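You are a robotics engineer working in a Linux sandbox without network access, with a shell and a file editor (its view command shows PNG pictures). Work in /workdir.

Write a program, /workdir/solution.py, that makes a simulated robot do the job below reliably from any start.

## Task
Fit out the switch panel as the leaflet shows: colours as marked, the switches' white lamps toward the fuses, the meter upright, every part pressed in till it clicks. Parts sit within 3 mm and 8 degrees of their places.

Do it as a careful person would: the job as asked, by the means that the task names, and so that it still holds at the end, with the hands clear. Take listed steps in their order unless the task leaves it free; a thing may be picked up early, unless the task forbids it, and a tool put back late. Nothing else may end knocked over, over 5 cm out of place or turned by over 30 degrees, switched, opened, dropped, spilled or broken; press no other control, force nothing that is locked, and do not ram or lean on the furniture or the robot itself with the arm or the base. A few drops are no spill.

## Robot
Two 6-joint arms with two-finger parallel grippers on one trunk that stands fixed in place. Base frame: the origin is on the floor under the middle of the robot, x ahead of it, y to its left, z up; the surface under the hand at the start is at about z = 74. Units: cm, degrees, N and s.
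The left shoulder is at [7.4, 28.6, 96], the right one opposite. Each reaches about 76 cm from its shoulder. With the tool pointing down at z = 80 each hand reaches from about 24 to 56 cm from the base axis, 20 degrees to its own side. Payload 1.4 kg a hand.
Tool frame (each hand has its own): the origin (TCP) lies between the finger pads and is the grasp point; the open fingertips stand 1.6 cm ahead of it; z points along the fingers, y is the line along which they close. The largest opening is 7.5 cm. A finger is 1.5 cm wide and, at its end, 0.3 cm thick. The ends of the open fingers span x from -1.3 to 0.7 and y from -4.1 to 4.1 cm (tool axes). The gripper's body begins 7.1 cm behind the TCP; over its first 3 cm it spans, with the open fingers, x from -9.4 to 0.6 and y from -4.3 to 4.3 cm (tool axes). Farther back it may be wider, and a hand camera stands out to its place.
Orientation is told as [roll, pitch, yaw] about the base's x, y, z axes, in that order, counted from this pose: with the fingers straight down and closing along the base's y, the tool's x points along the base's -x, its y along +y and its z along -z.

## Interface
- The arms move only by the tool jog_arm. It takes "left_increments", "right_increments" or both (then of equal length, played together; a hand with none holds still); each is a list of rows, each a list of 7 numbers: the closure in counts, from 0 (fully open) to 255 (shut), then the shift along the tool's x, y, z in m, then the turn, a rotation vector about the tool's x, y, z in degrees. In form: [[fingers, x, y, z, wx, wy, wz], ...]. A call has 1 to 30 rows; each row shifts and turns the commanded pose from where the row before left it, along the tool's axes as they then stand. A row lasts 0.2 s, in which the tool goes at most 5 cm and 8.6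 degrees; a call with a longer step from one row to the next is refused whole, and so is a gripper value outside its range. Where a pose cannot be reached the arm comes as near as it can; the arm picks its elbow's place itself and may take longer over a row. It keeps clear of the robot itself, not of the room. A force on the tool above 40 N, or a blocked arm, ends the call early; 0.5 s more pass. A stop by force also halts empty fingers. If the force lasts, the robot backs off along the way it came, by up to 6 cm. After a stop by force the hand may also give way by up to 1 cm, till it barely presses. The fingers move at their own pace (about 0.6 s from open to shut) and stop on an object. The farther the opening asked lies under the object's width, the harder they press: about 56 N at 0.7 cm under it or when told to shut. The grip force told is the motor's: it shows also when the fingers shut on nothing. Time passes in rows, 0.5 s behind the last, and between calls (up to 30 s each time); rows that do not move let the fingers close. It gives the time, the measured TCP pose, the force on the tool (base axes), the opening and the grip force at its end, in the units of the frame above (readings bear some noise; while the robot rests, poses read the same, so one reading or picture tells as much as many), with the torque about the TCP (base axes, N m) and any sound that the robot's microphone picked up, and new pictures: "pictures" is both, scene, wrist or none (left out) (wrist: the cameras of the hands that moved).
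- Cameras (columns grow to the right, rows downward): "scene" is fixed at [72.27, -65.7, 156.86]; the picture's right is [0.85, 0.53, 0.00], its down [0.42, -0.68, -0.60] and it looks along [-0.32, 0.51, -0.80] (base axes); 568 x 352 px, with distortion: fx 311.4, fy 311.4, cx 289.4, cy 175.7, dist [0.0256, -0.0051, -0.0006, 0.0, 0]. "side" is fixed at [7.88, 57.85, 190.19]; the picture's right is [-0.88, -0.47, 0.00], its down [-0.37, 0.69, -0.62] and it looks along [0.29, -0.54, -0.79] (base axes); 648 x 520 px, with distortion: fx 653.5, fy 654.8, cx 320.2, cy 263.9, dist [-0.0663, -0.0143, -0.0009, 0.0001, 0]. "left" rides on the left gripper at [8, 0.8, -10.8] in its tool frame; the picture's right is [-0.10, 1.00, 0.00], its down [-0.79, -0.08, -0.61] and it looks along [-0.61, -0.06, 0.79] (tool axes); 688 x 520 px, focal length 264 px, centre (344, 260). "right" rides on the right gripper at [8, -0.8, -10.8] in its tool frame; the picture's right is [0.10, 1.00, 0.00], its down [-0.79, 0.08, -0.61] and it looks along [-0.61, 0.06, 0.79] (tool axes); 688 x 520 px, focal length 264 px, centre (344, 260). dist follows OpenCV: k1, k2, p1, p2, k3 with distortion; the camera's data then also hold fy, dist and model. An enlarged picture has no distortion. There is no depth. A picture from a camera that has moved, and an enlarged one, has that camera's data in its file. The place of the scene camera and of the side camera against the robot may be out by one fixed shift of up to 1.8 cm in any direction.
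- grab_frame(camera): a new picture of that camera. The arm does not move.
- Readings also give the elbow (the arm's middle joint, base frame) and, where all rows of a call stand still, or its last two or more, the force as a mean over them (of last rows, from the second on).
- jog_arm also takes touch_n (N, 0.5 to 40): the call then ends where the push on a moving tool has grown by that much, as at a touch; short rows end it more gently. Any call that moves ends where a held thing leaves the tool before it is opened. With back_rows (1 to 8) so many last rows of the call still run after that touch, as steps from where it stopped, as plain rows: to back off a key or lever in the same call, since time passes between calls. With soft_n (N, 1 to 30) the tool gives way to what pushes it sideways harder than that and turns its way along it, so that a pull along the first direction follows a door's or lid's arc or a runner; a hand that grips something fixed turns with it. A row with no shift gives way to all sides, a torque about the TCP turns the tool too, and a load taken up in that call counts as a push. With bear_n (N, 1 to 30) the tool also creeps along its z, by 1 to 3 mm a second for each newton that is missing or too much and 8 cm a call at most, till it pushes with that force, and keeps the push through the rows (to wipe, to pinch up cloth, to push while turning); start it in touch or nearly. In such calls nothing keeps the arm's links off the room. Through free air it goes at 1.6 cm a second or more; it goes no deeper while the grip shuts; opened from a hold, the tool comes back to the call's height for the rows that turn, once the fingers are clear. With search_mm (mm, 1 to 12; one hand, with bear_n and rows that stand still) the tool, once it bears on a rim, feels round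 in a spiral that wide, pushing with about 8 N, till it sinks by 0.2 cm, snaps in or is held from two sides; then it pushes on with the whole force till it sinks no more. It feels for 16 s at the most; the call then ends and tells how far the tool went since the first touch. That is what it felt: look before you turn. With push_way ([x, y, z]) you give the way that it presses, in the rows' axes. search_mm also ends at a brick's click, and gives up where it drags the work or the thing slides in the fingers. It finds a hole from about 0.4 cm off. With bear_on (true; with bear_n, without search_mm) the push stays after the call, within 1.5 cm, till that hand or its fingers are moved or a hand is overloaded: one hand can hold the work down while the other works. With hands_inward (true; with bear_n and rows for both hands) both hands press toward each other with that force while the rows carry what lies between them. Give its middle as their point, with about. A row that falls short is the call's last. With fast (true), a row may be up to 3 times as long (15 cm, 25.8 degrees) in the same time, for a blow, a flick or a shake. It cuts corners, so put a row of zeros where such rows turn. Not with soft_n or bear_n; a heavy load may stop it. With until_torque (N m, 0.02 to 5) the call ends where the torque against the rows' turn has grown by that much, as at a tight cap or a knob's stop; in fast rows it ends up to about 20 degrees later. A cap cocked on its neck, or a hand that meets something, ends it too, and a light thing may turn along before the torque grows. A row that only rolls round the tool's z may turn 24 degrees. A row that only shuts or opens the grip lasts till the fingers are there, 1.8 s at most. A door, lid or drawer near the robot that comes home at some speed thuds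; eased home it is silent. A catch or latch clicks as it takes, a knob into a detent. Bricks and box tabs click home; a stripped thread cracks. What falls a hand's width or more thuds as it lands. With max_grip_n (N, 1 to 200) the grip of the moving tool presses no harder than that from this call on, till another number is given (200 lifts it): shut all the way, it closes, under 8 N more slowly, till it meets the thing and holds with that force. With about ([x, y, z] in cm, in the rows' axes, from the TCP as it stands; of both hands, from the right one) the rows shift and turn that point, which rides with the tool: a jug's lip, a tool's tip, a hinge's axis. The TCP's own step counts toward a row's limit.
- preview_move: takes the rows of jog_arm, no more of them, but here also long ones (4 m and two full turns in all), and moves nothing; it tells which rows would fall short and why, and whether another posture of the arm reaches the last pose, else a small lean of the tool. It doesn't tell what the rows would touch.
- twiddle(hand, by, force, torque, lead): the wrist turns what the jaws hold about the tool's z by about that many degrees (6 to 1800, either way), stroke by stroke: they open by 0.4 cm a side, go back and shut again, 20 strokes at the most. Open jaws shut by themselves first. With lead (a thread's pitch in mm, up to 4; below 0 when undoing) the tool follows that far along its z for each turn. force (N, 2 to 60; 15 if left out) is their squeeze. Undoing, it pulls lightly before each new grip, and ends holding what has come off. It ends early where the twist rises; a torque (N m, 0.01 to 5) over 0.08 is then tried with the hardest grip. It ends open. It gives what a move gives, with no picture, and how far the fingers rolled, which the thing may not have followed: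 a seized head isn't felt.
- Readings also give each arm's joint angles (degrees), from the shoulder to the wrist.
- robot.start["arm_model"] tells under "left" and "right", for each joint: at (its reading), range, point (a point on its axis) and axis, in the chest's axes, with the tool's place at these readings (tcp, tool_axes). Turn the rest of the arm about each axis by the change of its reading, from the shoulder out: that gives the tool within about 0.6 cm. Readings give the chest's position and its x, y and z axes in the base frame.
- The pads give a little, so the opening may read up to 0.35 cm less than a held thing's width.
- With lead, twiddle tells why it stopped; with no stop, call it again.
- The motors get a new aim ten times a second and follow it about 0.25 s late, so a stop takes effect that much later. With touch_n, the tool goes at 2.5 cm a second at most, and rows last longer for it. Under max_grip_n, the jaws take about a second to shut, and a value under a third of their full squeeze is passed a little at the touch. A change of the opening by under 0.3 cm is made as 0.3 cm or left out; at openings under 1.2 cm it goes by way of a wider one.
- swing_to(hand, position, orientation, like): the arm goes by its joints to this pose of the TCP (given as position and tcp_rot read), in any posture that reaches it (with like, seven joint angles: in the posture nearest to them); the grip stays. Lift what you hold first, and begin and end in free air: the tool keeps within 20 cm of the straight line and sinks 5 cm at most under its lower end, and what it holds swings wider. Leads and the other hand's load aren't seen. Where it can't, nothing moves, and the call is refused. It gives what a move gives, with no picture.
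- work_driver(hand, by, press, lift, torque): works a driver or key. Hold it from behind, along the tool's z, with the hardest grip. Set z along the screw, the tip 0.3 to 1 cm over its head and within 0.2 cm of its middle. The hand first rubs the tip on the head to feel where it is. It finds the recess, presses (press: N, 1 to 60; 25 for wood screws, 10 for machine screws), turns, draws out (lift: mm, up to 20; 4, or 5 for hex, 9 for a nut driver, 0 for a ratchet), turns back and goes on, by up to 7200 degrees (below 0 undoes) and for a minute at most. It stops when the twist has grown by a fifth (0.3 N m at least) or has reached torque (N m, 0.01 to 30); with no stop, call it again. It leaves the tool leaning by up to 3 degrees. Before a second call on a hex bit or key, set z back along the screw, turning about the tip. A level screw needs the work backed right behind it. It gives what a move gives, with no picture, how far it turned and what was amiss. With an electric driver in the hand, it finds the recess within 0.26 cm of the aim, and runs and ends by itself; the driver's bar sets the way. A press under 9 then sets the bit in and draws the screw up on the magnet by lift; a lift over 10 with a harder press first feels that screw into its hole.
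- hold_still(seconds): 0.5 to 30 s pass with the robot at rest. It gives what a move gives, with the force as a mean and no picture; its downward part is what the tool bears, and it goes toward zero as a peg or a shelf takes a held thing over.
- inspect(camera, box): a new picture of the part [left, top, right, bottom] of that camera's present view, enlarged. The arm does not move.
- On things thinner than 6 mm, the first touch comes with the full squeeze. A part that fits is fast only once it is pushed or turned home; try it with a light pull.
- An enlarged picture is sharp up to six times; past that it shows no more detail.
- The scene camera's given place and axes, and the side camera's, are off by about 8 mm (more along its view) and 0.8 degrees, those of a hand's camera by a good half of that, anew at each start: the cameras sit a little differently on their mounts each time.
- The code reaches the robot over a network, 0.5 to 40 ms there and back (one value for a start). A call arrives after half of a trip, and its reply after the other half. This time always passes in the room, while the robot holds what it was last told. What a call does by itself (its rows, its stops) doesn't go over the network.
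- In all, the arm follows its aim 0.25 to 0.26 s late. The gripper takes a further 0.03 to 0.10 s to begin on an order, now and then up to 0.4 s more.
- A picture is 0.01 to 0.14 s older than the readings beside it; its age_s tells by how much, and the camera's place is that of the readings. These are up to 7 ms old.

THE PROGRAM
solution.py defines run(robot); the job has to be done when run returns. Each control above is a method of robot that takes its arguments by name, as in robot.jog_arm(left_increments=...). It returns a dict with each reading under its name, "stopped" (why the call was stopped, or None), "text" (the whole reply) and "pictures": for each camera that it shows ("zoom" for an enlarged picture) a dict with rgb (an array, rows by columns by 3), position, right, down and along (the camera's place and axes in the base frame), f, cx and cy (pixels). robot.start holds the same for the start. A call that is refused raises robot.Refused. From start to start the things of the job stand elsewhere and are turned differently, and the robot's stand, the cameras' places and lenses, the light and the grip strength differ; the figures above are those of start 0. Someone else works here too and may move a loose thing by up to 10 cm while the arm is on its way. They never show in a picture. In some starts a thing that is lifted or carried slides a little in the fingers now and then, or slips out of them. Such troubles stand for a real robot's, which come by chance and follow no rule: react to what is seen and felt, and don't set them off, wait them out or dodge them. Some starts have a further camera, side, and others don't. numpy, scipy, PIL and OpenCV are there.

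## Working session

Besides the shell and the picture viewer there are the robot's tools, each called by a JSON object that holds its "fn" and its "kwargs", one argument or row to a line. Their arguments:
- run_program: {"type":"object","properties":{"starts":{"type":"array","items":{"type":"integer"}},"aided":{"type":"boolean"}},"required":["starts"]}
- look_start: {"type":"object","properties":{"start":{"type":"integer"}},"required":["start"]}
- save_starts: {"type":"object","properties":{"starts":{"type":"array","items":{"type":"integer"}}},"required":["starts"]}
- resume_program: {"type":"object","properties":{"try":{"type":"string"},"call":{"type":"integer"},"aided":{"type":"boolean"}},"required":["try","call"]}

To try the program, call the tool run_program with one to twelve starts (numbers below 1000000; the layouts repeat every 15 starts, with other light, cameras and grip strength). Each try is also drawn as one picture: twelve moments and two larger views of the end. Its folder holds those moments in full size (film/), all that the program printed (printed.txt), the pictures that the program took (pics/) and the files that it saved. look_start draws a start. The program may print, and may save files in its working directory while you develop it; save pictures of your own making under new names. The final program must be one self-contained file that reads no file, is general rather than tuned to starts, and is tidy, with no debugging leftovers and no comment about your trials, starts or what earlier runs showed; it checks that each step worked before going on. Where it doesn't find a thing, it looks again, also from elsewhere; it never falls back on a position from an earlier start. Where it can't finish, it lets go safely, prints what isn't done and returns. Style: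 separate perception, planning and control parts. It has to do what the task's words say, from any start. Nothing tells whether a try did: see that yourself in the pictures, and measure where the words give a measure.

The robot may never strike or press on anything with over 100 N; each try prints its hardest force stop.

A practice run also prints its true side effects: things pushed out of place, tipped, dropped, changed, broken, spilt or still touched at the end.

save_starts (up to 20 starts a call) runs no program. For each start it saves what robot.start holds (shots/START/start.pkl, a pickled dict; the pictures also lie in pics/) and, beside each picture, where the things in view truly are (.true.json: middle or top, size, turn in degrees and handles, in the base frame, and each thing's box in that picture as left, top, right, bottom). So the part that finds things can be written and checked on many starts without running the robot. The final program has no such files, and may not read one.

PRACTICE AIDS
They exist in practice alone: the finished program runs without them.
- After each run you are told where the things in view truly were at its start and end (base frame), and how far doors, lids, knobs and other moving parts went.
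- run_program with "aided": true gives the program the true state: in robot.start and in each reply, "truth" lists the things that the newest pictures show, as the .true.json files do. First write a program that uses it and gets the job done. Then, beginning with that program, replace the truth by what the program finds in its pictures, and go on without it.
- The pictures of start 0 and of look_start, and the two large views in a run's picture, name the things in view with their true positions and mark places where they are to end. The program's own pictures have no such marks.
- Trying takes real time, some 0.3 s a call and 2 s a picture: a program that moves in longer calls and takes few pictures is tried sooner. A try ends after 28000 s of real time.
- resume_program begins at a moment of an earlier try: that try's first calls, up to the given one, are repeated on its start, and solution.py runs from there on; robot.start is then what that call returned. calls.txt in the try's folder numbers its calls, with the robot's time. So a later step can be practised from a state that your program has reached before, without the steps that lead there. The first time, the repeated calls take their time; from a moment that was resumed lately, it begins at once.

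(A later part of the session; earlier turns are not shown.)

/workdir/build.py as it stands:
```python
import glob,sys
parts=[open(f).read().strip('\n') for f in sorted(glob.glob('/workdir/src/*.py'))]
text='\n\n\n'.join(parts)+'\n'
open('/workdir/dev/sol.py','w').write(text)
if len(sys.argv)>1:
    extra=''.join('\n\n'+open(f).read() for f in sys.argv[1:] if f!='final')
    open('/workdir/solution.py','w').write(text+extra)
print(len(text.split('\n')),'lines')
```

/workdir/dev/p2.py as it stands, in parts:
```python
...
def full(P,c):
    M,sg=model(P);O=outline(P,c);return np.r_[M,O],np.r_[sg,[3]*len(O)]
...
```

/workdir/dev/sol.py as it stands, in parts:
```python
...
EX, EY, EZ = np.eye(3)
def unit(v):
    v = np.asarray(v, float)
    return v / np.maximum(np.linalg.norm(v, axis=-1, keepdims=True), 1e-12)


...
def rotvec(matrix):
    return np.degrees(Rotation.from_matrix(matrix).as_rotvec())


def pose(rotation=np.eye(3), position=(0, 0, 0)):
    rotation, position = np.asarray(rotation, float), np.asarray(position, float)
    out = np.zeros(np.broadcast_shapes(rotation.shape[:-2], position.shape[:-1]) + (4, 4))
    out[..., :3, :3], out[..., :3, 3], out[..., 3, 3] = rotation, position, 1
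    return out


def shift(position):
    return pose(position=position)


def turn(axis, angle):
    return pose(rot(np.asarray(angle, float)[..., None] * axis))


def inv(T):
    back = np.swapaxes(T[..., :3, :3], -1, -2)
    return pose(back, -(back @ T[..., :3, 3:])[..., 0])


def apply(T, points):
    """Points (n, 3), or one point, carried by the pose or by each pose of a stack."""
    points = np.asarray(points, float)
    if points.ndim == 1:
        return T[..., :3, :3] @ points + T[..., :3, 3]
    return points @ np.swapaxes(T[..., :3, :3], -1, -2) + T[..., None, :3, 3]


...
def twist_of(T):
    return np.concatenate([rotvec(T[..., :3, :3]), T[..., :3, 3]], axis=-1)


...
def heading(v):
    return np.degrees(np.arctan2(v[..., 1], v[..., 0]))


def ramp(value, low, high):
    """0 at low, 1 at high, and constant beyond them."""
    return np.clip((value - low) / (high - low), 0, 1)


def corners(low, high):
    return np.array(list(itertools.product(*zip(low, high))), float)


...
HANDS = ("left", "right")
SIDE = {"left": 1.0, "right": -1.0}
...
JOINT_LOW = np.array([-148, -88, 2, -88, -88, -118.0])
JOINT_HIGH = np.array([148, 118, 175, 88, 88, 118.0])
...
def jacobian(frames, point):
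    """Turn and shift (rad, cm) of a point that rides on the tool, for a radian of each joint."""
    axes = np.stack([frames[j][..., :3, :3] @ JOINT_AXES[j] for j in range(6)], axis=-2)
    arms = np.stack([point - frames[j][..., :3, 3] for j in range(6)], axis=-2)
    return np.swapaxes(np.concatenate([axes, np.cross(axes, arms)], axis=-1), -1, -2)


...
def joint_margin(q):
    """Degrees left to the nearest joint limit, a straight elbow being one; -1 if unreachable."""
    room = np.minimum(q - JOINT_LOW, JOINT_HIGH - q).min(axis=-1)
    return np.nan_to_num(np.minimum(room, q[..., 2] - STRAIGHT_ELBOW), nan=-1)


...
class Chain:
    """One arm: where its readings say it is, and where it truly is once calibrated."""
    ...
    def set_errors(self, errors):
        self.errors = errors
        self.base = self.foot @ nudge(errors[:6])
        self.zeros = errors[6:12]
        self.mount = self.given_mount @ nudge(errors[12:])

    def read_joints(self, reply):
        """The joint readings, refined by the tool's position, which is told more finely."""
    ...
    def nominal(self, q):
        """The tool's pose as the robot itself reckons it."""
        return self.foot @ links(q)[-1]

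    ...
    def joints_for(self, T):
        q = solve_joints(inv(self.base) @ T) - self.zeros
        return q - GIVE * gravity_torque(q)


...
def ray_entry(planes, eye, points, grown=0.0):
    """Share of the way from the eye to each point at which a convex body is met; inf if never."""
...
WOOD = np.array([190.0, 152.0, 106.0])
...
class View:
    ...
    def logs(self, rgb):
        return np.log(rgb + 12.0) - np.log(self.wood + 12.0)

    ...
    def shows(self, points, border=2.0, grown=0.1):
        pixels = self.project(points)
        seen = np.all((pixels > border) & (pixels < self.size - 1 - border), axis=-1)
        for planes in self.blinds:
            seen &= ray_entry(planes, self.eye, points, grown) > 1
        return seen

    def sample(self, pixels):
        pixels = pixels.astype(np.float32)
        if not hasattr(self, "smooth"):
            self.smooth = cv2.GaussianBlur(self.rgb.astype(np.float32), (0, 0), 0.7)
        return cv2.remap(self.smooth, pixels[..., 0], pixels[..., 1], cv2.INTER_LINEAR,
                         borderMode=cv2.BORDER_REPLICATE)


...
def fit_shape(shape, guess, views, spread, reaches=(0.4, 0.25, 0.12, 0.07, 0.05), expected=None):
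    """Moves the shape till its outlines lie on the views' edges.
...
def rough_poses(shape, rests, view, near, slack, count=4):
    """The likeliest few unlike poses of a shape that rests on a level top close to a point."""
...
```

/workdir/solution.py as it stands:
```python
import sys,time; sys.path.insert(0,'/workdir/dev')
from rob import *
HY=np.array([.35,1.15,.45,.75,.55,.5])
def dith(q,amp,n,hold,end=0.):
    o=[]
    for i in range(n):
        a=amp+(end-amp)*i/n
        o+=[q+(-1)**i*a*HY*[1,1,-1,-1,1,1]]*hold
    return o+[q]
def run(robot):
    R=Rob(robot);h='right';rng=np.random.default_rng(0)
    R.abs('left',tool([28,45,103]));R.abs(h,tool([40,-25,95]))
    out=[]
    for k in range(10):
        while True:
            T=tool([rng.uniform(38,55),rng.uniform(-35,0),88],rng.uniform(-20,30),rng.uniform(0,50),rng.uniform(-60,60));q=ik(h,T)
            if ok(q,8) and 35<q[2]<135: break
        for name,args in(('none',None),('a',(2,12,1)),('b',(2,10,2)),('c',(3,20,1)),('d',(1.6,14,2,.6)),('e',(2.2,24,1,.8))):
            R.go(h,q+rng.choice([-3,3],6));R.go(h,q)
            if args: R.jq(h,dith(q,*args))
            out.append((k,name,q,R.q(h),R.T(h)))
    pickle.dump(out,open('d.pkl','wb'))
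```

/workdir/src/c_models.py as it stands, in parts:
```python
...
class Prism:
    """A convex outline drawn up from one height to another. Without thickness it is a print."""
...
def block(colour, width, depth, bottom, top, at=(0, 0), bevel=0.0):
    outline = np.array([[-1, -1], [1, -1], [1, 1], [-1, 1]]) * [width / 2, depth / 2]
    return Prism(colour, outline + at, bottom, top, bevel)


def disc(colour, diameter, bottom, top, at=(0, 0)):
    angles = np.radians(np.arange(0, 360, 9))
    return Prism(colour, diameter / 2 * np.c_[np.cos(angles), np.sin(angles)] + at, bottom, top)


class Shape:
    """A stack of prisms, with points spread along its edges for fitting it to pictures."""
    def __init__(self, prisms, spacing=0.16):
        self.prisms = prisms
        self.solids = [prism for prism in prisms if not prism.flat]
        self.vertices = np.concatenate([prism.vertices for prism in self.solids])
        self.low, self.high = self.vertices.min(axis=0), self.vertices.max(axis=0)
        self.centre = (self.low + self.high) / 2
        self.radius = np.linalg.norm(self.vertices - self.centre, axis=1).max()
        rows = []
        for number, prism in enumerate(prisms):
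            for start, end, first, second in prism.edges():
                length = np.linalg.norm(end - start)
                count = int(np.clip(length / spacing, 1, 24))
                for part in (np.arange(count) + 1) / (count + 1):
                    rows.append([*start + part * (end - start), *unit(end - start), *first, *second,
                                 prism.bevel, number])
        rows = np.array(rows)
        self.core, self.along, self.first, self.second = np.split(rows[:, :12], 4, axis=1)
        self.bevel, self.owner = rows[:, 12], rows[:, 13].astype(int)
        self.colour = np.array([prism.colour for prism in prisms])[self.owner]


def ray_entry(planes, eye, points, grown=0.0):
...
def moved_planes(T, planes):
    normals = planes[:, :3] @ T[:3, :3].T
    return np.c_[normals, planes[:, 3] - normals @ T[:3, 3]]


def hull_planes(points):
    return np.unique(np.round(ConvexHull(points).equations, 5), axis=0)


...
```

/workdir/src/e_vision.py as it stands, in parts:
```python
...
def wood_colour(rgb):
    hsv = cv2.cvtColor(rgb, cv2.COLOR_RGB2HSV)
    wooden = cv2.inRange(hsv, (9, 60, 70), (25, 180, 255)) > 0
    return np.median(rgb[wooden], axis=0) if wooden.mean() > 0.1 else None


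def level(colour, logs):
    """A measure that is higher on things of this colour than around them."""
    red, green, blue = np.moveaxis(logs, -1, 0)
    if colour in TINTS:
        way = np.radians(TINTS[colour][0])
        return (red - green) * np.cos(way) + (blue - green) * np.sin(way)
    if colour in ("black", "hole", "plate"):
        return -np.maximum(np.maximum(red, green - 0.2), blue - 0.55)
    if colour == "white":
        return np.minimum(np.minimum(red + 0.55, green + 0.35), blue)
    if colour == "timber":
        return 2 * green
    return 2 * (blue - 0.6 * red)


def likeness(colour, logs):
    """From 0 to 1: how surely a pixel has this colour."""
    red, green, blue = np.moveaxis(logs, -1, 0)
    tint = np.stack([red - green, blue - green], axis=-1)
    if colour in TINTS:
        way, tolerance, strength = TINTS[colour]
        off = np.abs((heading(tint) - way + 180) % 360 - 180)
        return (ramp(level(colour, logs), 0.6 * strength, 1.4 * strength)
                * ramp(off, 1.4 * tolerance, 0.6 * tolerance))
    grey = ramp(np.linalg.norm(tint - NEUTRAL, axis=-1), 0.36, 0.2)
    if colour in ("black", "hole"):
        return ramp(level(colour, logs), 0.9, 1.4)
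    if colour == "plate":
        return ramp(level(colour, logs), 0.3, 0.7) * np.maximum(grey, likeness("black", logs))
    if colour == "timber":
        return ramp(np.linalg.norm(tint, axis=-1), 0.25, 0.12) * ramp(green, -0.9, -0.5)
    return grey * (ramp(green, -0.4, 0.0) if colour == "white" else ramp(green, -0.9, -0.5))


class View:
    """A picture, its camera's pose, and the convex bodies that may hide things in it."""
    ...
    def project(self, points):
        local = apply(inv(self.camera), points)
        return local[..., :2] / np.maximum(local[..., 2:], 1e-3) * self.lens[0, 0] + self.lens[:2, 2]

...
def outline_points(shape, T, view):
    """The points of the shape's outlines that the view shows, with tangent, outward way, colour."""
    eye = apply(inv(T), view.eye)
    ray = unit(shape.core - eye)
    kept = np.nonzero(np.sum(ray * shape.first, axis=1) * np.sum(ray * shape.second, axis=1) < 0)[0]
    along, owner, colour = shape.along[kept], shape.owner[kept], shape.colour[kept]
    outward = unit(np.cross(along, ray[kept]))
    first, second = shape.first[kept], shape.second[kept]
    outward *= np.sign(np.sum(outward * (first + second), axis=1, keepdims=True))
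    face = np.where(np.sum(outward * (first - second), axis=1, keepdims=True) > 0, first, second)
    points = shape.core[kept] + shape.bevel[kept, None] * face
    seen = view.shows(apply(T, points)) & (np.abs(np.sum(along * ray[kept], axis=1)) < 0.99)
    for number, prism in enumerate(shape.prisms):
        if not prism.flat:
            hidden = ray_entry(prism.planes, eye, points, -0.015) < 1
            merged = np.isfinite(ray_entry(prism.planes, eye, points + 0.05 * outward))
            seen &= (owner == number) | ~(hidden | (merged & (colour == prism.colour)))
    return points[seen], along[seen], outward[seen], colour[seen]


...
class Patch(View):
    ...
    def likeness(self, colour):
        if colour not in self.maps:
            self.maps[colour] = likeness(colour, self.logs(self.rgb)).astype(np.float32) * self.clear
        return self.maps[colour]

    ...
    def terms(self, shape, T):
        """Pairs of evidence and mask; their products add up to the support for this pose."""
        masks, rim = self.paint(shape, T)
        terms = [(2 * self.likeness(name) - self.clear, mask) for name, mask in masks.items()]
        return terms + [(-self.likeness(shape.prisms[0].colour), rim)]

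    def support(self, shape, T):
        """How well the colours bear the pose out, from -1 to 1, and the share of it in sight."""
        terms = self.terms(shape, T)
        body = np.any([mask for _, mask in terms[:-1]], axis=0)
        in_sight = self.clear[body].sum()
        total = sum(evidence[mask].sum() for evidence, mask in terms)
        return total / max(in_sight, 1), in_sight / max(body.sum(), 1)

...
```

View /workdir/v/a.png

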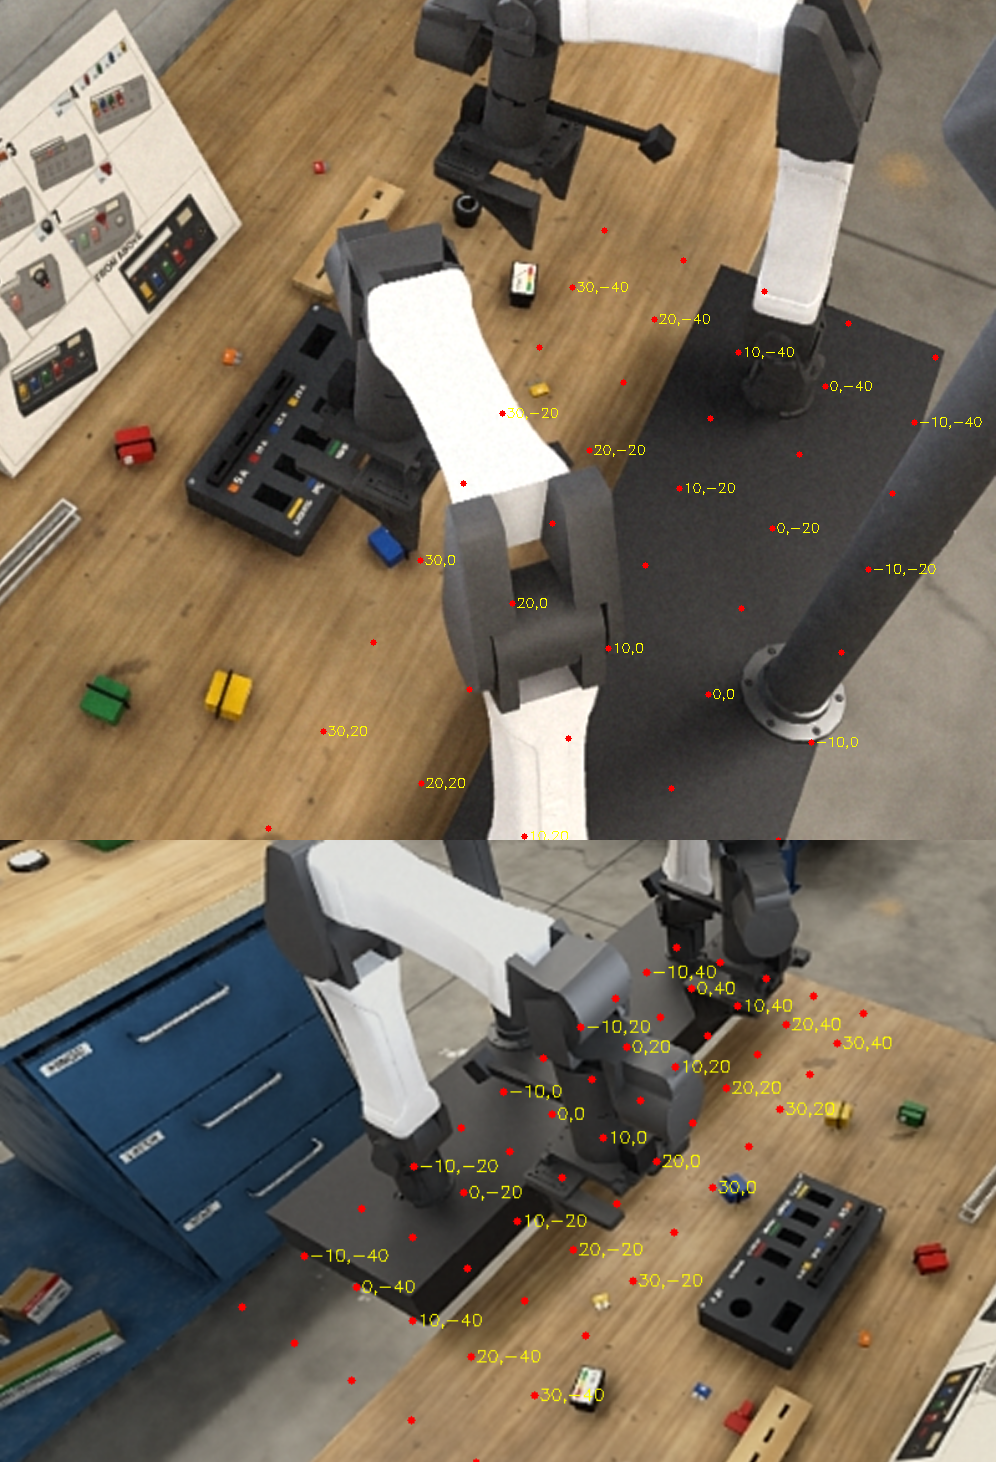

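```bash
cd /workdir && python3 - <<'E'
s=open('src/c_models.py').read()
s=s.replace('''def disc(colour, diameter, bottom, top, at=(0, 0)):
    angles = np.radians(np.arange(0, 360, 9))
    return Prism(colour, diameter / 2 * np.c_[np.cos(angles), np.sin(angles)] + at, bottom, top)
''','''def disc(colour, diameter, bottom, top, at=(0, 0), bevel=0.0):
    angles = np.radians(np.arange(0, 360, 9))
    outline = diameter / 2 * np.c_[np.cos(angles), np.sin(angles)]
    return Prism(colour, outline + at, bottom, top, bevel)


def frame(colour, width, depth, wall, bottom, top):
    return ([block(colour, width, wall, bottom, top, (0, s * (depth - wall) / 2)) for s in (-1, 1)]
            + [block(colour, wall, depth, bottom, top, (s * (width - wall) / 2, 0)) for s in (-1, 1)])
''')
s=s.replace('''        self.colour = np.array([prism.colour for prism in prisms])[self.owner]
''','''        self.colour = np.array([prism.colour for prism in prisms])[self.owner]
        self.printed = np.array([prism.flat for prism in prisms])[self.owner]
''')
open('src/c_models.py','w').write(s)
s=open('src/e_vision.py').read()
s=s.replace("            seen &= (owner == number) | ~(hidden | (merged & (colour == prism.colour)))","            merged &= (colour == prism.colour) & ~shape.printed[kept]\n            seen &= (owner == number) | ~(hidden | merged)")
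s=s.replace('''    if colour in ("black", "hole", "plate"):''','''    if colour in ("black", "hole"):''')
s=s.replace('''    if colour in ("black", "hole"):
        return ramp(level(colour, logs), 0.9, 1.4)
    if colour == "plate":
        return ramp(level(colour, logs), 0.3, 0.7) * np.maximum(grey, likeness("black", logs))
''','''    if colour == "hole":
        return ramp(level(colour, logs), 0.8, 1.3)
    if colour == "black":
        darkness = level(colour, logs)
        return np.maximum(ramp(darkness, 1.0, 1.4), grey * ramp(darkness, 0.3, 0.7))
''')
s=s.replace("        terms = [(2 * self.likeness(name) - self.clear, mask) for name, mask in masks.items()]","        terms = [(2 * self.likeness(name) - 0.7 * self.clear - 0.3, mask)\n                 for name, mask in masks.items()]")
s=s.replace("        total = sum(evidence[mask].sum() for evidence, mask in terms)","        total = sum((evidence * self.clear)[mask].sum() for evidence, mask in terms)")
open('src/e_vision.py','w').write(s)
E
cat > src/d_catalogue.py <<'E'
# The panel's frame: origin in the middle of its face, x along it, y toward the fuses, z up.
# A part's frame: origin in the middle of the end that goes in first, axes as the panel's.

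TABLE = 74.0
PANEL_HEIGHT = 3.8
RAIL_HEIGHT = 0.95
COLUMNS = (-10.5, -6.5, -2.5, 1.5)
SWITCH_COLOURS = ("yellow", "blue", "green", "red")
FUSE_COLOURS = ("orange", "red", "blue", "yellow")
SWITCH_ROW, FUSE_ROW = -2.0, 4.0
COVER_AT, METER_AT, OUTLET_AT, KEY_AT = (-4.5, FUSE_ROW), (8.8, 3.6), (10.6, -2.0), (5.8, -2.0)


def panel_shape():
    arc = np.radians(np.arange(0, 91, 30))
    outline = [0.57 * np.c_[np.cos(arc + k * np.pi / 2), np.sin(arc + k * np.pi / 2)]
               + np.multiply(signs, [12.92, 6.22])
               for k, signs in enumerate([(1, 1), (-1, 1), (-1, -1), (1, -1)])]
    prisms = [Prism("black", np.concatenate(outline), 0.18 - PANEL_HEIGHT, 0),
              block("hole", 15.4, 1.4, 0, RAIL_HEIGHT, COVER_AT),
              block("hole", 1.245, 0.845, 0, 0, KEY_AT), block("hole", 4.445, 2.445, 0, 0, METER_AT),
              disc("hole", 2.845, 0, 0, OUTLET_AT)]
    for x, switch, fuse in zip(COLUMNS, SWITCH_COLOURS, FUSE_COLOURS):
        prisms += [block("hole", 2.045, 3.645, 0, 0, (x, SWITCH_ROW)),
                   block("hole", 1.945, 0.545, RAIL_HEIGHT, RAIL_HEIGHT, (x, FUSE_ROW)),
                   block(switch, 2.43, 0.43, 0.02, 0.02, (x, -4.6)),
                   block(fuse, 0.84, 0.84, 0.02, 0.02, (x - 0.9, 2.0))]
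    return Shape(prisms, spacing=0.25)


def fuse_shape(colour):
    blades = [block("metal", 0.53, 0.02, 0, 0.67, (x, 0)) for x in (-0.475, 0.475)]
    return Shape([block(colour, 1.9, 0.5, 0.67, 1.9, bevel=0.06)] + blades, spacing=0.09)


def switch_shape(colour):
    return Shape([block(colour, 2.0, 3.6, 0, 2.0, bevel=0.11),
                  block("black", 2.4, 4.2, 1.98, 2.31, bevel=0.1),
                  block(colour, 1.96, 3.4, 2.3, 3.5, bevel=0.2),
                  block("white", 1.17, 0.83, 3.51, 3.51, (0, 0.955))])


def meter_shape():
    scale = [block(colour, 1.24, 0.45, 2.83, 2.83, (x, 0.65))
             for colour, x in (("red", -1.24), ("yellow", 0), ("green", 1.24))]
    return Shape([block("black", 4.4, 2.4, 0, 1.8, bevel=0.11),
                  block("black", 5.0, 3.0, 1.8, 2.8, bevel=0.12),
                  block("white", 4.45, 2.44, 2.82, 2.82)] + scale)


PANEL = panel_shape()
COVER = Shape(frame("white", 16.08, 2.12, 0.29, 0, 0.38) + frame("white", 16.0, 2.03, 0.28, 2.35, 2.38))
OUTLET = Shape([disc("black", 2.8, 0, 1.94, bevel=0.1), disc("black", 3.6, 1.94, 3.0),
                disc("metal", 2.39, 3.0, 3.0), disc("black", 1.95, 3.01, 3.01)])
KEY = Shape([block("red", 3.0, 0.66, 1.9, 3.8, bevel=0.17), disc("red", 2.0, 1.6, 1.9),
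             block("red", 1.19, 0.79, 0, 1.6, bevel=0.08)])
WOODEN_BLOCK = Shape([block("timber", 19.0, 5.0, 0, 1.7), block("hole", 1.3, 0.9, 1.7, 1.7, (7, 0))]
                     + [block("hole", 2.0, 0.6, 1.7, 1.7, (x, 0)) for x in (-7, -3.5, 0, 3.5)], 0.25)


# The hand, in the tool's frame. A finger's outline as x, z, and its thickness at each z.
FINGER_OUTLINE = np.array([[0.6, -7.1], [0.6, 1.58], [-0.48, 1.58], [-1.65, 0], [-3.3, -2], [-5, -4],
                           [-9.4, -5.6], [-9.4, -7.1]])
FINGER_THICKNESS = ([-7.1, -5.5, -3.5, -1.5, 0, 1.58], [2.35, 2.35, 1.45, 0.75, 0.42, 0.28])
PALM = corners([-9.4, -4.6, -10.1], [0.6, 4.6, -7.1])
WIDEST = 7.5


def finger_points(outline, opening):
    """Points on the inner and outer faces of the two fingers."""
    x, z = outline.T
    thickness = np.interp(z, *FINGER_THICKNESS)
    return [np.concatenate([np.c_[x, side * (opening / 2 + share * thickness), z] for share in (0, 1)])
            for side in (-1, 1)]


def hand_blinds(tool, opening):
    """The fingers and the palm as convex bodies."""
    tips = finger_points(np.r_[FINGER_OUTLINE[1:6], [[0.6, -4]]], opening)
    roots = finger_points(np.r_[FINGER_OUTLINE[[0, 5, 6, 7]], [[0.6, -4]]], opening)
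    return [moved_planes(tool, hull_planes(points)) for points in tips + roots + [PALM]]


def dense_outline():
    points = []
    for start, end in zip(FINGER_OUTLINE[:-1], FINGER_OUTLINE[1:]):
        share = 0.0
        while share < 1:
            points.append(start + share * (end - start))
            share += np.interp(points[-1][1], [-5, 0], [1.6, 0.45]) / np.linalg.norm(end - start)
    return np.array(points + [[-0.3, 0.5], [-0.8, -0.7], [-1.3, -2], [-2, -3.5]])


DENSE_OUTLINE = dense_outline()
HAND_BALLS = np.array(
    [[x, y, -8.6, 1.7] for x in (-8.2, -5.7, -3.2, -0.7) for y in (-3.4, -1.1, 1.1, 3.4)]
    + [[-4.4, 0, z, 3.3] for z in (-12, -14.5, -17, -19.5)]
    + [[x, 0, -12.3, 1.0] for x in (0, 2, 4, 6)] + [[8.7, y, -11.8, 1.9] for y in (-0.8, 0.8)])
LINK_BALLS = {1: [[0, 0, z, 4.5] for z in (8, 14, 20, 26)],
              2: [[x, 0, 6, 4.2] for x in (0, 6, 12, 18, 24.5)],
              3: [[3.5, 0, 0, 4], [7.4, 0, 0, 3.8], [7.4, 0, 4, 3.6], [7.4, 0, 7, 3.6]]}


def hand_balls(opening):
    """The hand as points with radii."""
    fingers = np.concatenate(finger_points(DENSE_OUTLINE, opening))
    return np.r_[np.c_[fingers, np.zeros(len(fingers))], HAND_BALLS]


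def carried(T, balls):
    balls = np.asarray(balls, float)
    points = apply(T, balls[:, :3])
    return np.concatenate([points, np.broadcast_to(balls[:, 3:], points.shape[:-1] + (1,))], -1)


def link_balls(frames):
    return np.concatenate([carried(frames[link], balls) for link, balls in LINK_BALLS.items()], -2)
E
cat > src/h_control.py <<'E'
# =============================================================================================
# Control
# =============================================================================================

FRICTION_LAG = np.array([0.35, 1.15, 0.45, 0.75, 0.55, 0.5])     # degrees a joint trails its aim
SAG = np.array([0, 0, 0.3, 0, 0, 0])                             # degrees it settles below its aim
SHAKE = 2 * FRICTION_LAG * [1, 1, -1, -1, 1, 1]


class Arm:
    """Drives one arm in joint space, and keeps track of what it has been told."""

    def __init__(self, robot, hand):
        self.robot, self.hand = robot, hand
        self.chain = Chain(robot.start, hand)
        self.wood = wood_colour(robot.start["pictures"][hand]["rgb"])
        self.closure = 0
        self.note(robot.start)
        self.aim = self.q

    def note(self, reply):
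        self.reply = reply
        self.q = self.chain.read_joints(reply)
        self.opening = reply[self.hand + "_opening"]

    @property
    def tool(self):
        return self.chain.tool(self.q)

    def reset_aim(self):
        """Makes the present joint angles the robot's aim, whatever it was before."""
        q = np.clip(self.q, JOINT_LOW, JOINT_HIGH)
        q[2] = max(q[2], STRAIGHT_ELBOW + 6)
        T = self.chain.nominal(q)
        angles = Rotation.from_matrix(T[:3, :3] @ TOOL_DOWN).as_euler("xyz", degrees=True)
        self.note(self.robot.swing_to(hand=self.hand, position=T[:3, 3].tolist(),
                                      orientation=angles.tolist()))
        self.aim = q

    def play(self, aims, **options):
        """Runs through joint aims, one a row. Tells whether the arm was let run to the end."""
        for first in range(0, len(aims), 30):
            chunk = np.array(aims[first:first + 30])
            poses = self.chain.nominal(np.r_[[self.aim], chunk])
            steps = twist_of(inv(poses[:-1]) @ poses[1:])
            rows = [[int(self.closure), *(step[3:] / 100).tolist(), *step[:3].tolist()]
                    for step in steps]
            self.note(self.robot.jog_arm(**{self.hand + "_increments": rows}, **options))
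            self.aim = chunk[-1]
            if self.reply["stopped"] or "out of reach" in self.reply["text"]:
                return False
        return True

    def paced(self, waypoints, step=4.0, swing=8.0):
        """Aims along straight legs in joint space, at most so many cm and degrees apart."""
        legs = zip([self.aim] + list(waypoints), waypoints)
        path = np.concatenate([[self.aim]] + [np.linspace(a, b, 61)[1:] for a, b in legs])
        poses = self.chain.nominal(path)
        moves = twist_of(inv(poses[:-1]) @ poses[1:])
        effort = np.r_[0, np.cumsum(np.maximum(np.linalg.norm(moves[:, :3], axis=1) / swing,
                                               np.linalg.norm(moves[:, 3:], axis=1) / step) + 1e-9)]
        count = int(effort[-1]) + 2
        weights = np.minimum(np.minimum(np.arange(count), np.arange(count)[::-1]) + 1, 2)
        marks = np.cumsum(weights) / weights.sum() * effort[-1]
        return np.stack([np.interp(marks, effort, joint) for joint in path.T], axis=1)

    def shaken(self, q, rows=12):
        """A dying shake about an aim, which frees the joints of their friction."""
        return [q + (-1) ** i * (1 - i / rows) * SHAKE for i in range(rows + 1)]

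    def move(self, waypoints, settle=False, **pace):
        aims = list(self.paced([q - SAG for q in waypoints], **pace))
        return self.play(aims + (self.shaken(aims[-1]) if settle else []))

    def set_opening(self, opening, rows=1, **options):
        self.closure = round(255 * np.clip(1 - opening / WIDEST, 0, 1))
        return self.play([self.aim] * rows, **options)

    def view(self, picture):
        lens = np.array([[picture["f"], 0, picture["cx"] - 0.5], [0, picture["f"], picture["cy"] - 0.5],
                         [0, 0, 1]])
        tool = self.tool
        return View(np.asarray(picture["rgb"]), lens, tool @ self.chain.mount, self.wood,
                    hand_blinds(tool, self.opening))

    def look(self):
        return self.view(self.robot.grab_frame(camera=self.hand)["pictures"][self.hand])

    def look_at(self, points, border=8):
        """An enlarged view of these points."""
        whole = self.view(self.robot.start["pictures"][self.hand])
        pixels = np.clip(whole.project(points), 0, whole.size)
        middle = (pixels.min(axis=0) + pixels.max(axis=0)) / 2
        zoom = np.clip(np.min(whole.size / (np.ptp(pixels, axis=0) + 2 * border)), 1.05, 6)
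        half = whole.size / zoom / 2
        middle = np.clip(middle, half, whole.size - half)
        box = np.r_[np.ceil(middle - half), np.floor(middle + half)].astype(int).tolist()
        return self.view(self.robot.inspect(camera=self.hand, box=box)["pictures"]["zoom"])
E
cat > src/f_calibration.py <<'E'
# =============================================================================================
# Perception: calibrating the arms on the panel
# =============================================================================================

JOINT_PLAY = 0.1        # degrees that a joint may lie off its reading by chance


class Sighting:
    """The panel as a hand's camera saw it, and the joint readings that went with it."""

    def __init__(self, chain, q, fit):
        self.chain, self.q = chain, q
        frames = chain.frames(q)
        self.in_camera = inv(frames[-1] @ chain.mount) @ fit.pose
        J = jacobian(frames, apply(fit.pose, PANEL.centre))
        J[3:] = np.radians(J[3:])
        scatter = np.linalg.inv(fit.information + 1e-3 * np.eye(6)) + JOINT_PLAY ** 2 * J @ J.T
        scatter += np.diag([0.04] * 3 + [0.015] * 3) ** 2
        self.whitening = np.linalg.cholesky(np.linalg.inv(scatter)).T


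def panel_pose(x, y, yaw):
    return pose(rot(yaw * EZ), [x, y, TABLE + PANEL_HEIGHT])


def calibrate(sightings, panel):
    """Sets the arms' errors so that all sightings agree, and gives the panel's pose."""
    chains = list({id(sighting.chain): sighting.chain for sighting in sightings}.values())
    groups = [[s for s in sightings if s.chain is chain] for chain in chains]

    def misses(x):
        panel, out = panel_pose(*x[:3]), []
        for chain, group, errors in zip(chains, groups, np.split(x[3:], len(chains))):
            chain.set_errors(errors)
            seen = (chain.tool(np.array([s.q for s in group])) @ chain.mount
                    @ np.array([s.in_camera for s in group]))
            miss = np.c_[rotvec(seen[:, :3, :3] @ panel[:3, :3].T),
                         apply(seen, PANEL.centre) - apply(panel, PANEL.centre)]
            miss = (np.array([s.whitening for s in group]) @ miss[..., None])[..., 0]
            out += [(miss / (1 + np.mean(miss ** 2, axis=1, keepdims=True) / 9) ** 0.25).ravel(),
                    errors / chain.SPREAD]
        return np.concatenate(out)

    start = np.concatenate([[*panel[:2, 3], heading(panel[:3, 0])]] + [c.errors for c in chains])
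    best = least_squares(misses, start, method="lm").x
    misses(best)
    return panel_pose(*best[:3])


def most_telling(chain, known, choices):
    """Of these joint angles, the ones at which one more sighting would tell the most."""
    errors, joints = chain.errors, np.concatenate([np.reshape(known, (-1, 6)), choices])
    back = inv(chain.tool(joints) @ chain.mount)
    slopes = []
    for change in np.diag(chain.SPREAD * 0.01):
        chain.set_errors(errors + change)
        slopes.append(twist_of(back @ chain.tool(joints) @ chain.mount) * 100)
    chain.set_errors(errors)
    J = np.stack(slopes, axis=-1) / np.array([0.15] * 3 + [0.06] * 3)[:, None]
    gains = np.swapaxes(J, 1, 2) @ J
    sofar = np.eye(len(errors)) + gains[:len(known)].sum(axis=0)
    return choices[np.argmax(np.linalg.slogdet(sofar + gains[len(known):])[1])]
E
```

```text
(no output)
```

```bash
cd /workdir && cat > src/g1_routes.py <<'E'
# =============================================================================================
# Planning: room, routes and viewpoints
# =============================================================================================

FAR = 6.0       # gaps wider than this are all alike


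def box_planes(low, high):
    return np.c_[np.r_[np.eye(3), -np.eye(3)], np.r_[-np.asarray(high, float), low]]


class Body:
    """A convex obstacle."""

    def __init__(self, T, planes, points):
        self.planes = moved_planes(T, planes)
        points = apply(T, points)
        self.low, self.high = points.min(axis=0), points.max(axis=0)

    @staticmethod
    def box(low, high, T=np.eye(4)):
        return Body(T, box_planes(low, high), corners(low, high))


def gap_to(bodies, balls, far=FAR):
    """For each set of balls in a stack, its least distance from the bodies."""
    flat = balls.reshape(-1, 4)
    gaps = np.full(len(flat), far)
    if not len(flat):
        return np.zeros(balls.shape[:-2])
    low, high = (flat[:, :3] - flat[:, 3:]).T - far, (flat[:, :3] + flat[:, 3:]).T + far
    lowest, highest = low.min(axis=1), high.max(axis=1)
    for body in bodies:
        if np.all(lowest < body.high) and np.all(highest > body.low):
            near = np.nonzero(low[2] < body.high[2])[0]
            for axis in (0, 1):
                near = near[(low[axis, near] < body.high[axis]) & (high[axis, near] > body.low[axis])]
            distance = (body.planes[:, :3] @ flat[near, :3].T + body.planes[:, 3:]).max(axis=0)
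            gaps[near] = np.minimum(gaps[near], distance - flat[near, 3])
    return gaps.reshape(balls.shape[:-1]).min(axis=-1)


def height_of(balls):
    """How far each set of balls stays above the table."""
    return (balls[..., 2] - balls[..., 3]).min(axis=-1) - TABLE


def stand_bodies(chain):
    """The robot's stand and the feet of its arms, with the room that the robot keeps to them."""
    x, y, z = chain.base[:3, 3]
    middle = y - SIDE[chain.hand] * 30
    return ([Body.box([x - 20, middle - 42, 0], [x + 11, middle + 42, z - 4.5]),
             Body.box([x - 20, middle - 6, 0], [x - 2, middle + 6, 200])]
            + [Body.box([x - 7, foot - 7, 0], [x + 8, foot + 7, z + 6]) for foot in (middle - 30, middle + 30)])


class Room:
    """What one arm has to keep clear of, with what it holds."""

    def __init__(self, chain, bodies, opening, load=None):
        self.chain, self.bodies = chain, bodies
        self.stand = stand_bodies(chain)
        self.hand = hand_balls(opening)
        if load is not None:
            self.hand = np.r_[self.hand, np.c_[load, np.zeros(len(load))]]

    def arm_gap(self, frames):
        """The gap of the arm's links to things, and of the hand to the robot itself."""
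        arm, hand = link_balls(frames), carried(frames[-1], HAND_BALLS)
        to_upper_arm = np.linalg.norm(hand[..., None, :3] - arm[..., None, :5, :3], axis=-1)
        to_upper_arm = (to_upper_arm - hand[..., 3:] - arm[..., None, :5, 3]).min(axis=(-1, -2))
        return np.min([gap_to(self.bodies, arm), height_of(arm), gap_to(self.stand, hand) + 1,
                       gap_to(self.stand, arm[..., -4:, :]) + 1, to_upper_arm + 1], axis=0)

    def gap(self, q):
        frames = self.chain.frames(q)
        hand = carried(frames[-1], self.hand)
        return np.min([self.arm_gap(frames), gap_to(self.bodies, hand), height_of(hand)], axis=0)

    def leg_is_free(self, start, end, wanted, ends):
        """Whether a straight leg keeps the wanted gap; near the route's ends a smaller one does."""
        path = np.linspace(start, end, int(np.abs(end - start).max() / 2) + 3)
        tips = self.chain.tool(path)[:, :3, 3]
        needed = np.min([np.full(len(path), wanted)]
                        + [gap - 0.15 + 0.3 * np.linalg.norm(tips - tip, axis=1) for tip, gap in ends],
                        axis=0)
        return np.all(self.gap(path) >= needed)

    def raised(self, q, height):
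        """Joints for the tool lifted by so much; drawn in as well where that is out of reach."""
        T = self.chain.tool(q)
        inward = unit((self.chain.base[:3, 3] - T[:3, 3]) * [1, 1, 0])
        for share in (0, 0.3, 0.7):
            lifted = self.chain.joints_for(shift(height * (EZ + share * inward)) @ T)
            if joint_margin(lifted) > 1:
                return lifted
        return np.clip(q - height * np.array([0, 1.0, 0.2, 0, 0, 0]), JOINT_LOW, JOINT_HIGH)

    def route(self, start, goal, wanted=3.0):
        """Waypoints from one set of joint angles to another, or None."""
        ends = [(self.chain.tool(q)[:3, 3], self.gap(q)) for q in (start, goal)]
        known = {}

        def free(waypoints):
            legs = list(zip([start] + waypoints, waypoints))
            for a, b in legs:
                key = a.tobytes() + b.tobytes()
                if key not in known:
                    known[key] = self.leg_is_free(a, b, wanted, ends)
                if not known[key]:
                    return False
            return True

        def ways(q):
            return [[]] + [[self.raised(q, h) for h in heights] for heights in ([4], [4, 9], [4, 16])]

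        def drawn_in(q):
            return np.array([q[0], -5, 85, 65, 0, q[5]])

        options = sorted(itertools.product(ways(start), ways(goal)), key=lambda o: len(o[0] + o[1]))
        for detour in ([], [drawn_in(goal)], [drawn_in(start)], [drawn_in(start), drawn_in(goal)]):
            for out, back in options:
                if free(out + detour + back[::-1] + [goal]):
                    return out + detour + back[::-1] + [goal]
        return self.route(start, goal, wanted / 2) if wanted > 1 else None


def gazes(chain, target, distances, elevations, azimuths, lifts=(18, 28)):
    """Joint angles at which the camera has the target in the clear part of its picture.

    Elevation and azimuth tell from where it is seen; lift is its angle above the picture's middle.
    """
    distance, elevation, azimuth, lift, spin = np.array(list(itertools.product(
        distances, elevations, azimuths, lifts, range(0, 360, 20))), float).T
    cameras = (shift(target) @ turn(EZ, azimuth) @ turn(EY, -90 - elevation) @ turn(EZ, spin)
               @ shift(-distance[:, None] * EZ) @ turn(EX, -lift))
    q = chain.joints_for(cameras @ inv(chain.mount))
    return q[joint_margin(q) > 6]


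def share_in_sight(chain, q, points, blinds, opening, lens, size):
    """For each set of joint angles, the share of the points that the hand's camera would show."""
    own = View(np.zeros((*size[::-1], 3)), lens, chain.mount, WOOD, hand_blinds(np.eye(4), opening))
    tools = chain.tool(q)
    local = apply(inv(tools), points)
    seen = own.shows(local.reshape(-1, 3), border=20, grown=0.4).reshape(local.shape[:2])
    if blinds:
        for row, eye in zip(seen, apply(tools, chain.mount[:3, 3])):
            for planes in blinds if row.any() else ():
                row &= ray_entry(planes, eye, points) > 1
    return seen.mean(axis=1)
E
cat > dev/x1.py <<'E'

import pickle,time
np.set_printoptions(precision=2,suppress=True,linewidth=170)
PARK={h:np.array([SIDE[h]*35,-12,88,72,0,0.]) for h in HANDS}
def find_panel(view):
    xs,ys=np.arange(32,70,.5),np.arange(-45,45,.5)
    grid=np.stack(np.broadcast_arrays(xs[:,None],ys[None],TABLE+PANEL_HEIGHT),-1)
    dark=likeness('black',view.logs(view.sample(view.project(grid))))*view.shows(grid.reshape(-1,3),grown=.4).reshape(grid.shape[:2])
    sm=cv2.GaussianBlur(dark.astype(np.float32),(0,0),10);i=np.unravel_index(sm.argmax(),sm.shape)
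    near=grid[i]*[1,1,0]+TABLE*EZ
    rs=rough_poses(PANEL,[shift(PANEL_HEIGHT*EZ)],view,near,7,count=3)
    fs=[fit_shape(PANEL,r,[view],[5,5,8,3,3,3],(1.5,1,.7,.4,.25,.15)) for r in rs]
    print('panel',[(f.pose[:3,3],round(heading(f.pose[:3,0])),round(f.share,2)) for f in fs])
    return max(fs,key=lambda f:f.share)
def setup(robot,hands=HANDS):
    arms={h:Arm(robot,h) for h in HANDS}
    for a in arms.values(): a.reset_aim();a.move([PARK[a.hand]])
    S=[];panel=None
    zone=[Body.box([20,-70,0],[90,70,TABLE+6]),Body.box([66,-60,0],[95,60,TABLE+29])]
    for h in hands:
        a=arms[h];c=a.chain;room=Room(c,zone,7.5);v=a.view(robot.start['pictures'][h])
        if panel is None:
            q=gazes(c,np.array([50,0,76.]),[42],[70],[180-SIDE[h]*35],[25]);q=q[np.argmin(np.abs(q[:,5]))]
            a.move([q],settle=True);f=find_panel(a.look());panel=panel_pose(*f.pose[:2,3],heading(f.pose[:3,0]))
        pts=apply(panel,corners([-13.5,-6.8,0],[13.5,6.8,0])[::2]);pts=np.r_[pts,apply(panel,[[x,y,0] for x in(-8,0,8) for y in(-4,4)])]
        t=time.time()
        ch=gazes(c,panel[:3,3],[19,26,33],[42,60,78],range(0,360,30),[15,25]);n0=len(ch)
        ch=ch[share_in_sight(c,ch,pts,[],7.5,v.lens,v.size)>.85];n1=len(ch);ch=ch[room.gap(ch)>3];print(n0,n1,len(ch),time.time()-t)
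        known=[]
        for k in range(10):
            q=most_telling(c,known,ch);ch=ch[np.abs(ch-q).max(1)>1];known.append(q)
            r=room.route(a.aim,q);ok=a.move(r,settle=True)
            if not ok: print('STOP',a.reply['text'][:200]);a.reset_aim()
            if k==0: v=a.look();f=find_panel(v);g=f.pose
            else: g=panel
            v=a.look_at(apply(g,PANEL.vertices),20 if k<3 else 8)
            f=fit_shape(PANEL,g,[v],[4,4,4,3,3,3],(1.5,1,.7,.4,.25,.15,.08,.06))
            print(h,k,q.round(0),a.q-q,len(r),f.pose[:3,3]-panel[:3,3],rotvec(f.pose[:3,:3]@panel[:3,:3].T),round(f.share,2),f.count)
            if f.share>.6: S.append(Sighting(c,a.q,f));panel=calibrate(S,panel)
        print(h,c.errors,panel[:3,3],heading(panel[:3,0]))
        a.move(room.route(a.aim,PARK[h]))
    pickle.dump([(s.chain.hand,s.q,s.in_camera,s.whitening) for s in S],open('sight.pkl','wb'))
    for s in S:
        seen=s.chain.tool(s.q)@s.chain.mount@s.in_camera;print(s.chain.hand,seen[:3,3]-panel[:3,3],rotvec(seen[:3,:3]@panel[:3,:3].T))
    return arms,panel
def run(robot):
    arms,panel=setup(robot)
E
python3 build.py dev/x1.py
```

```text
1054 lines
```

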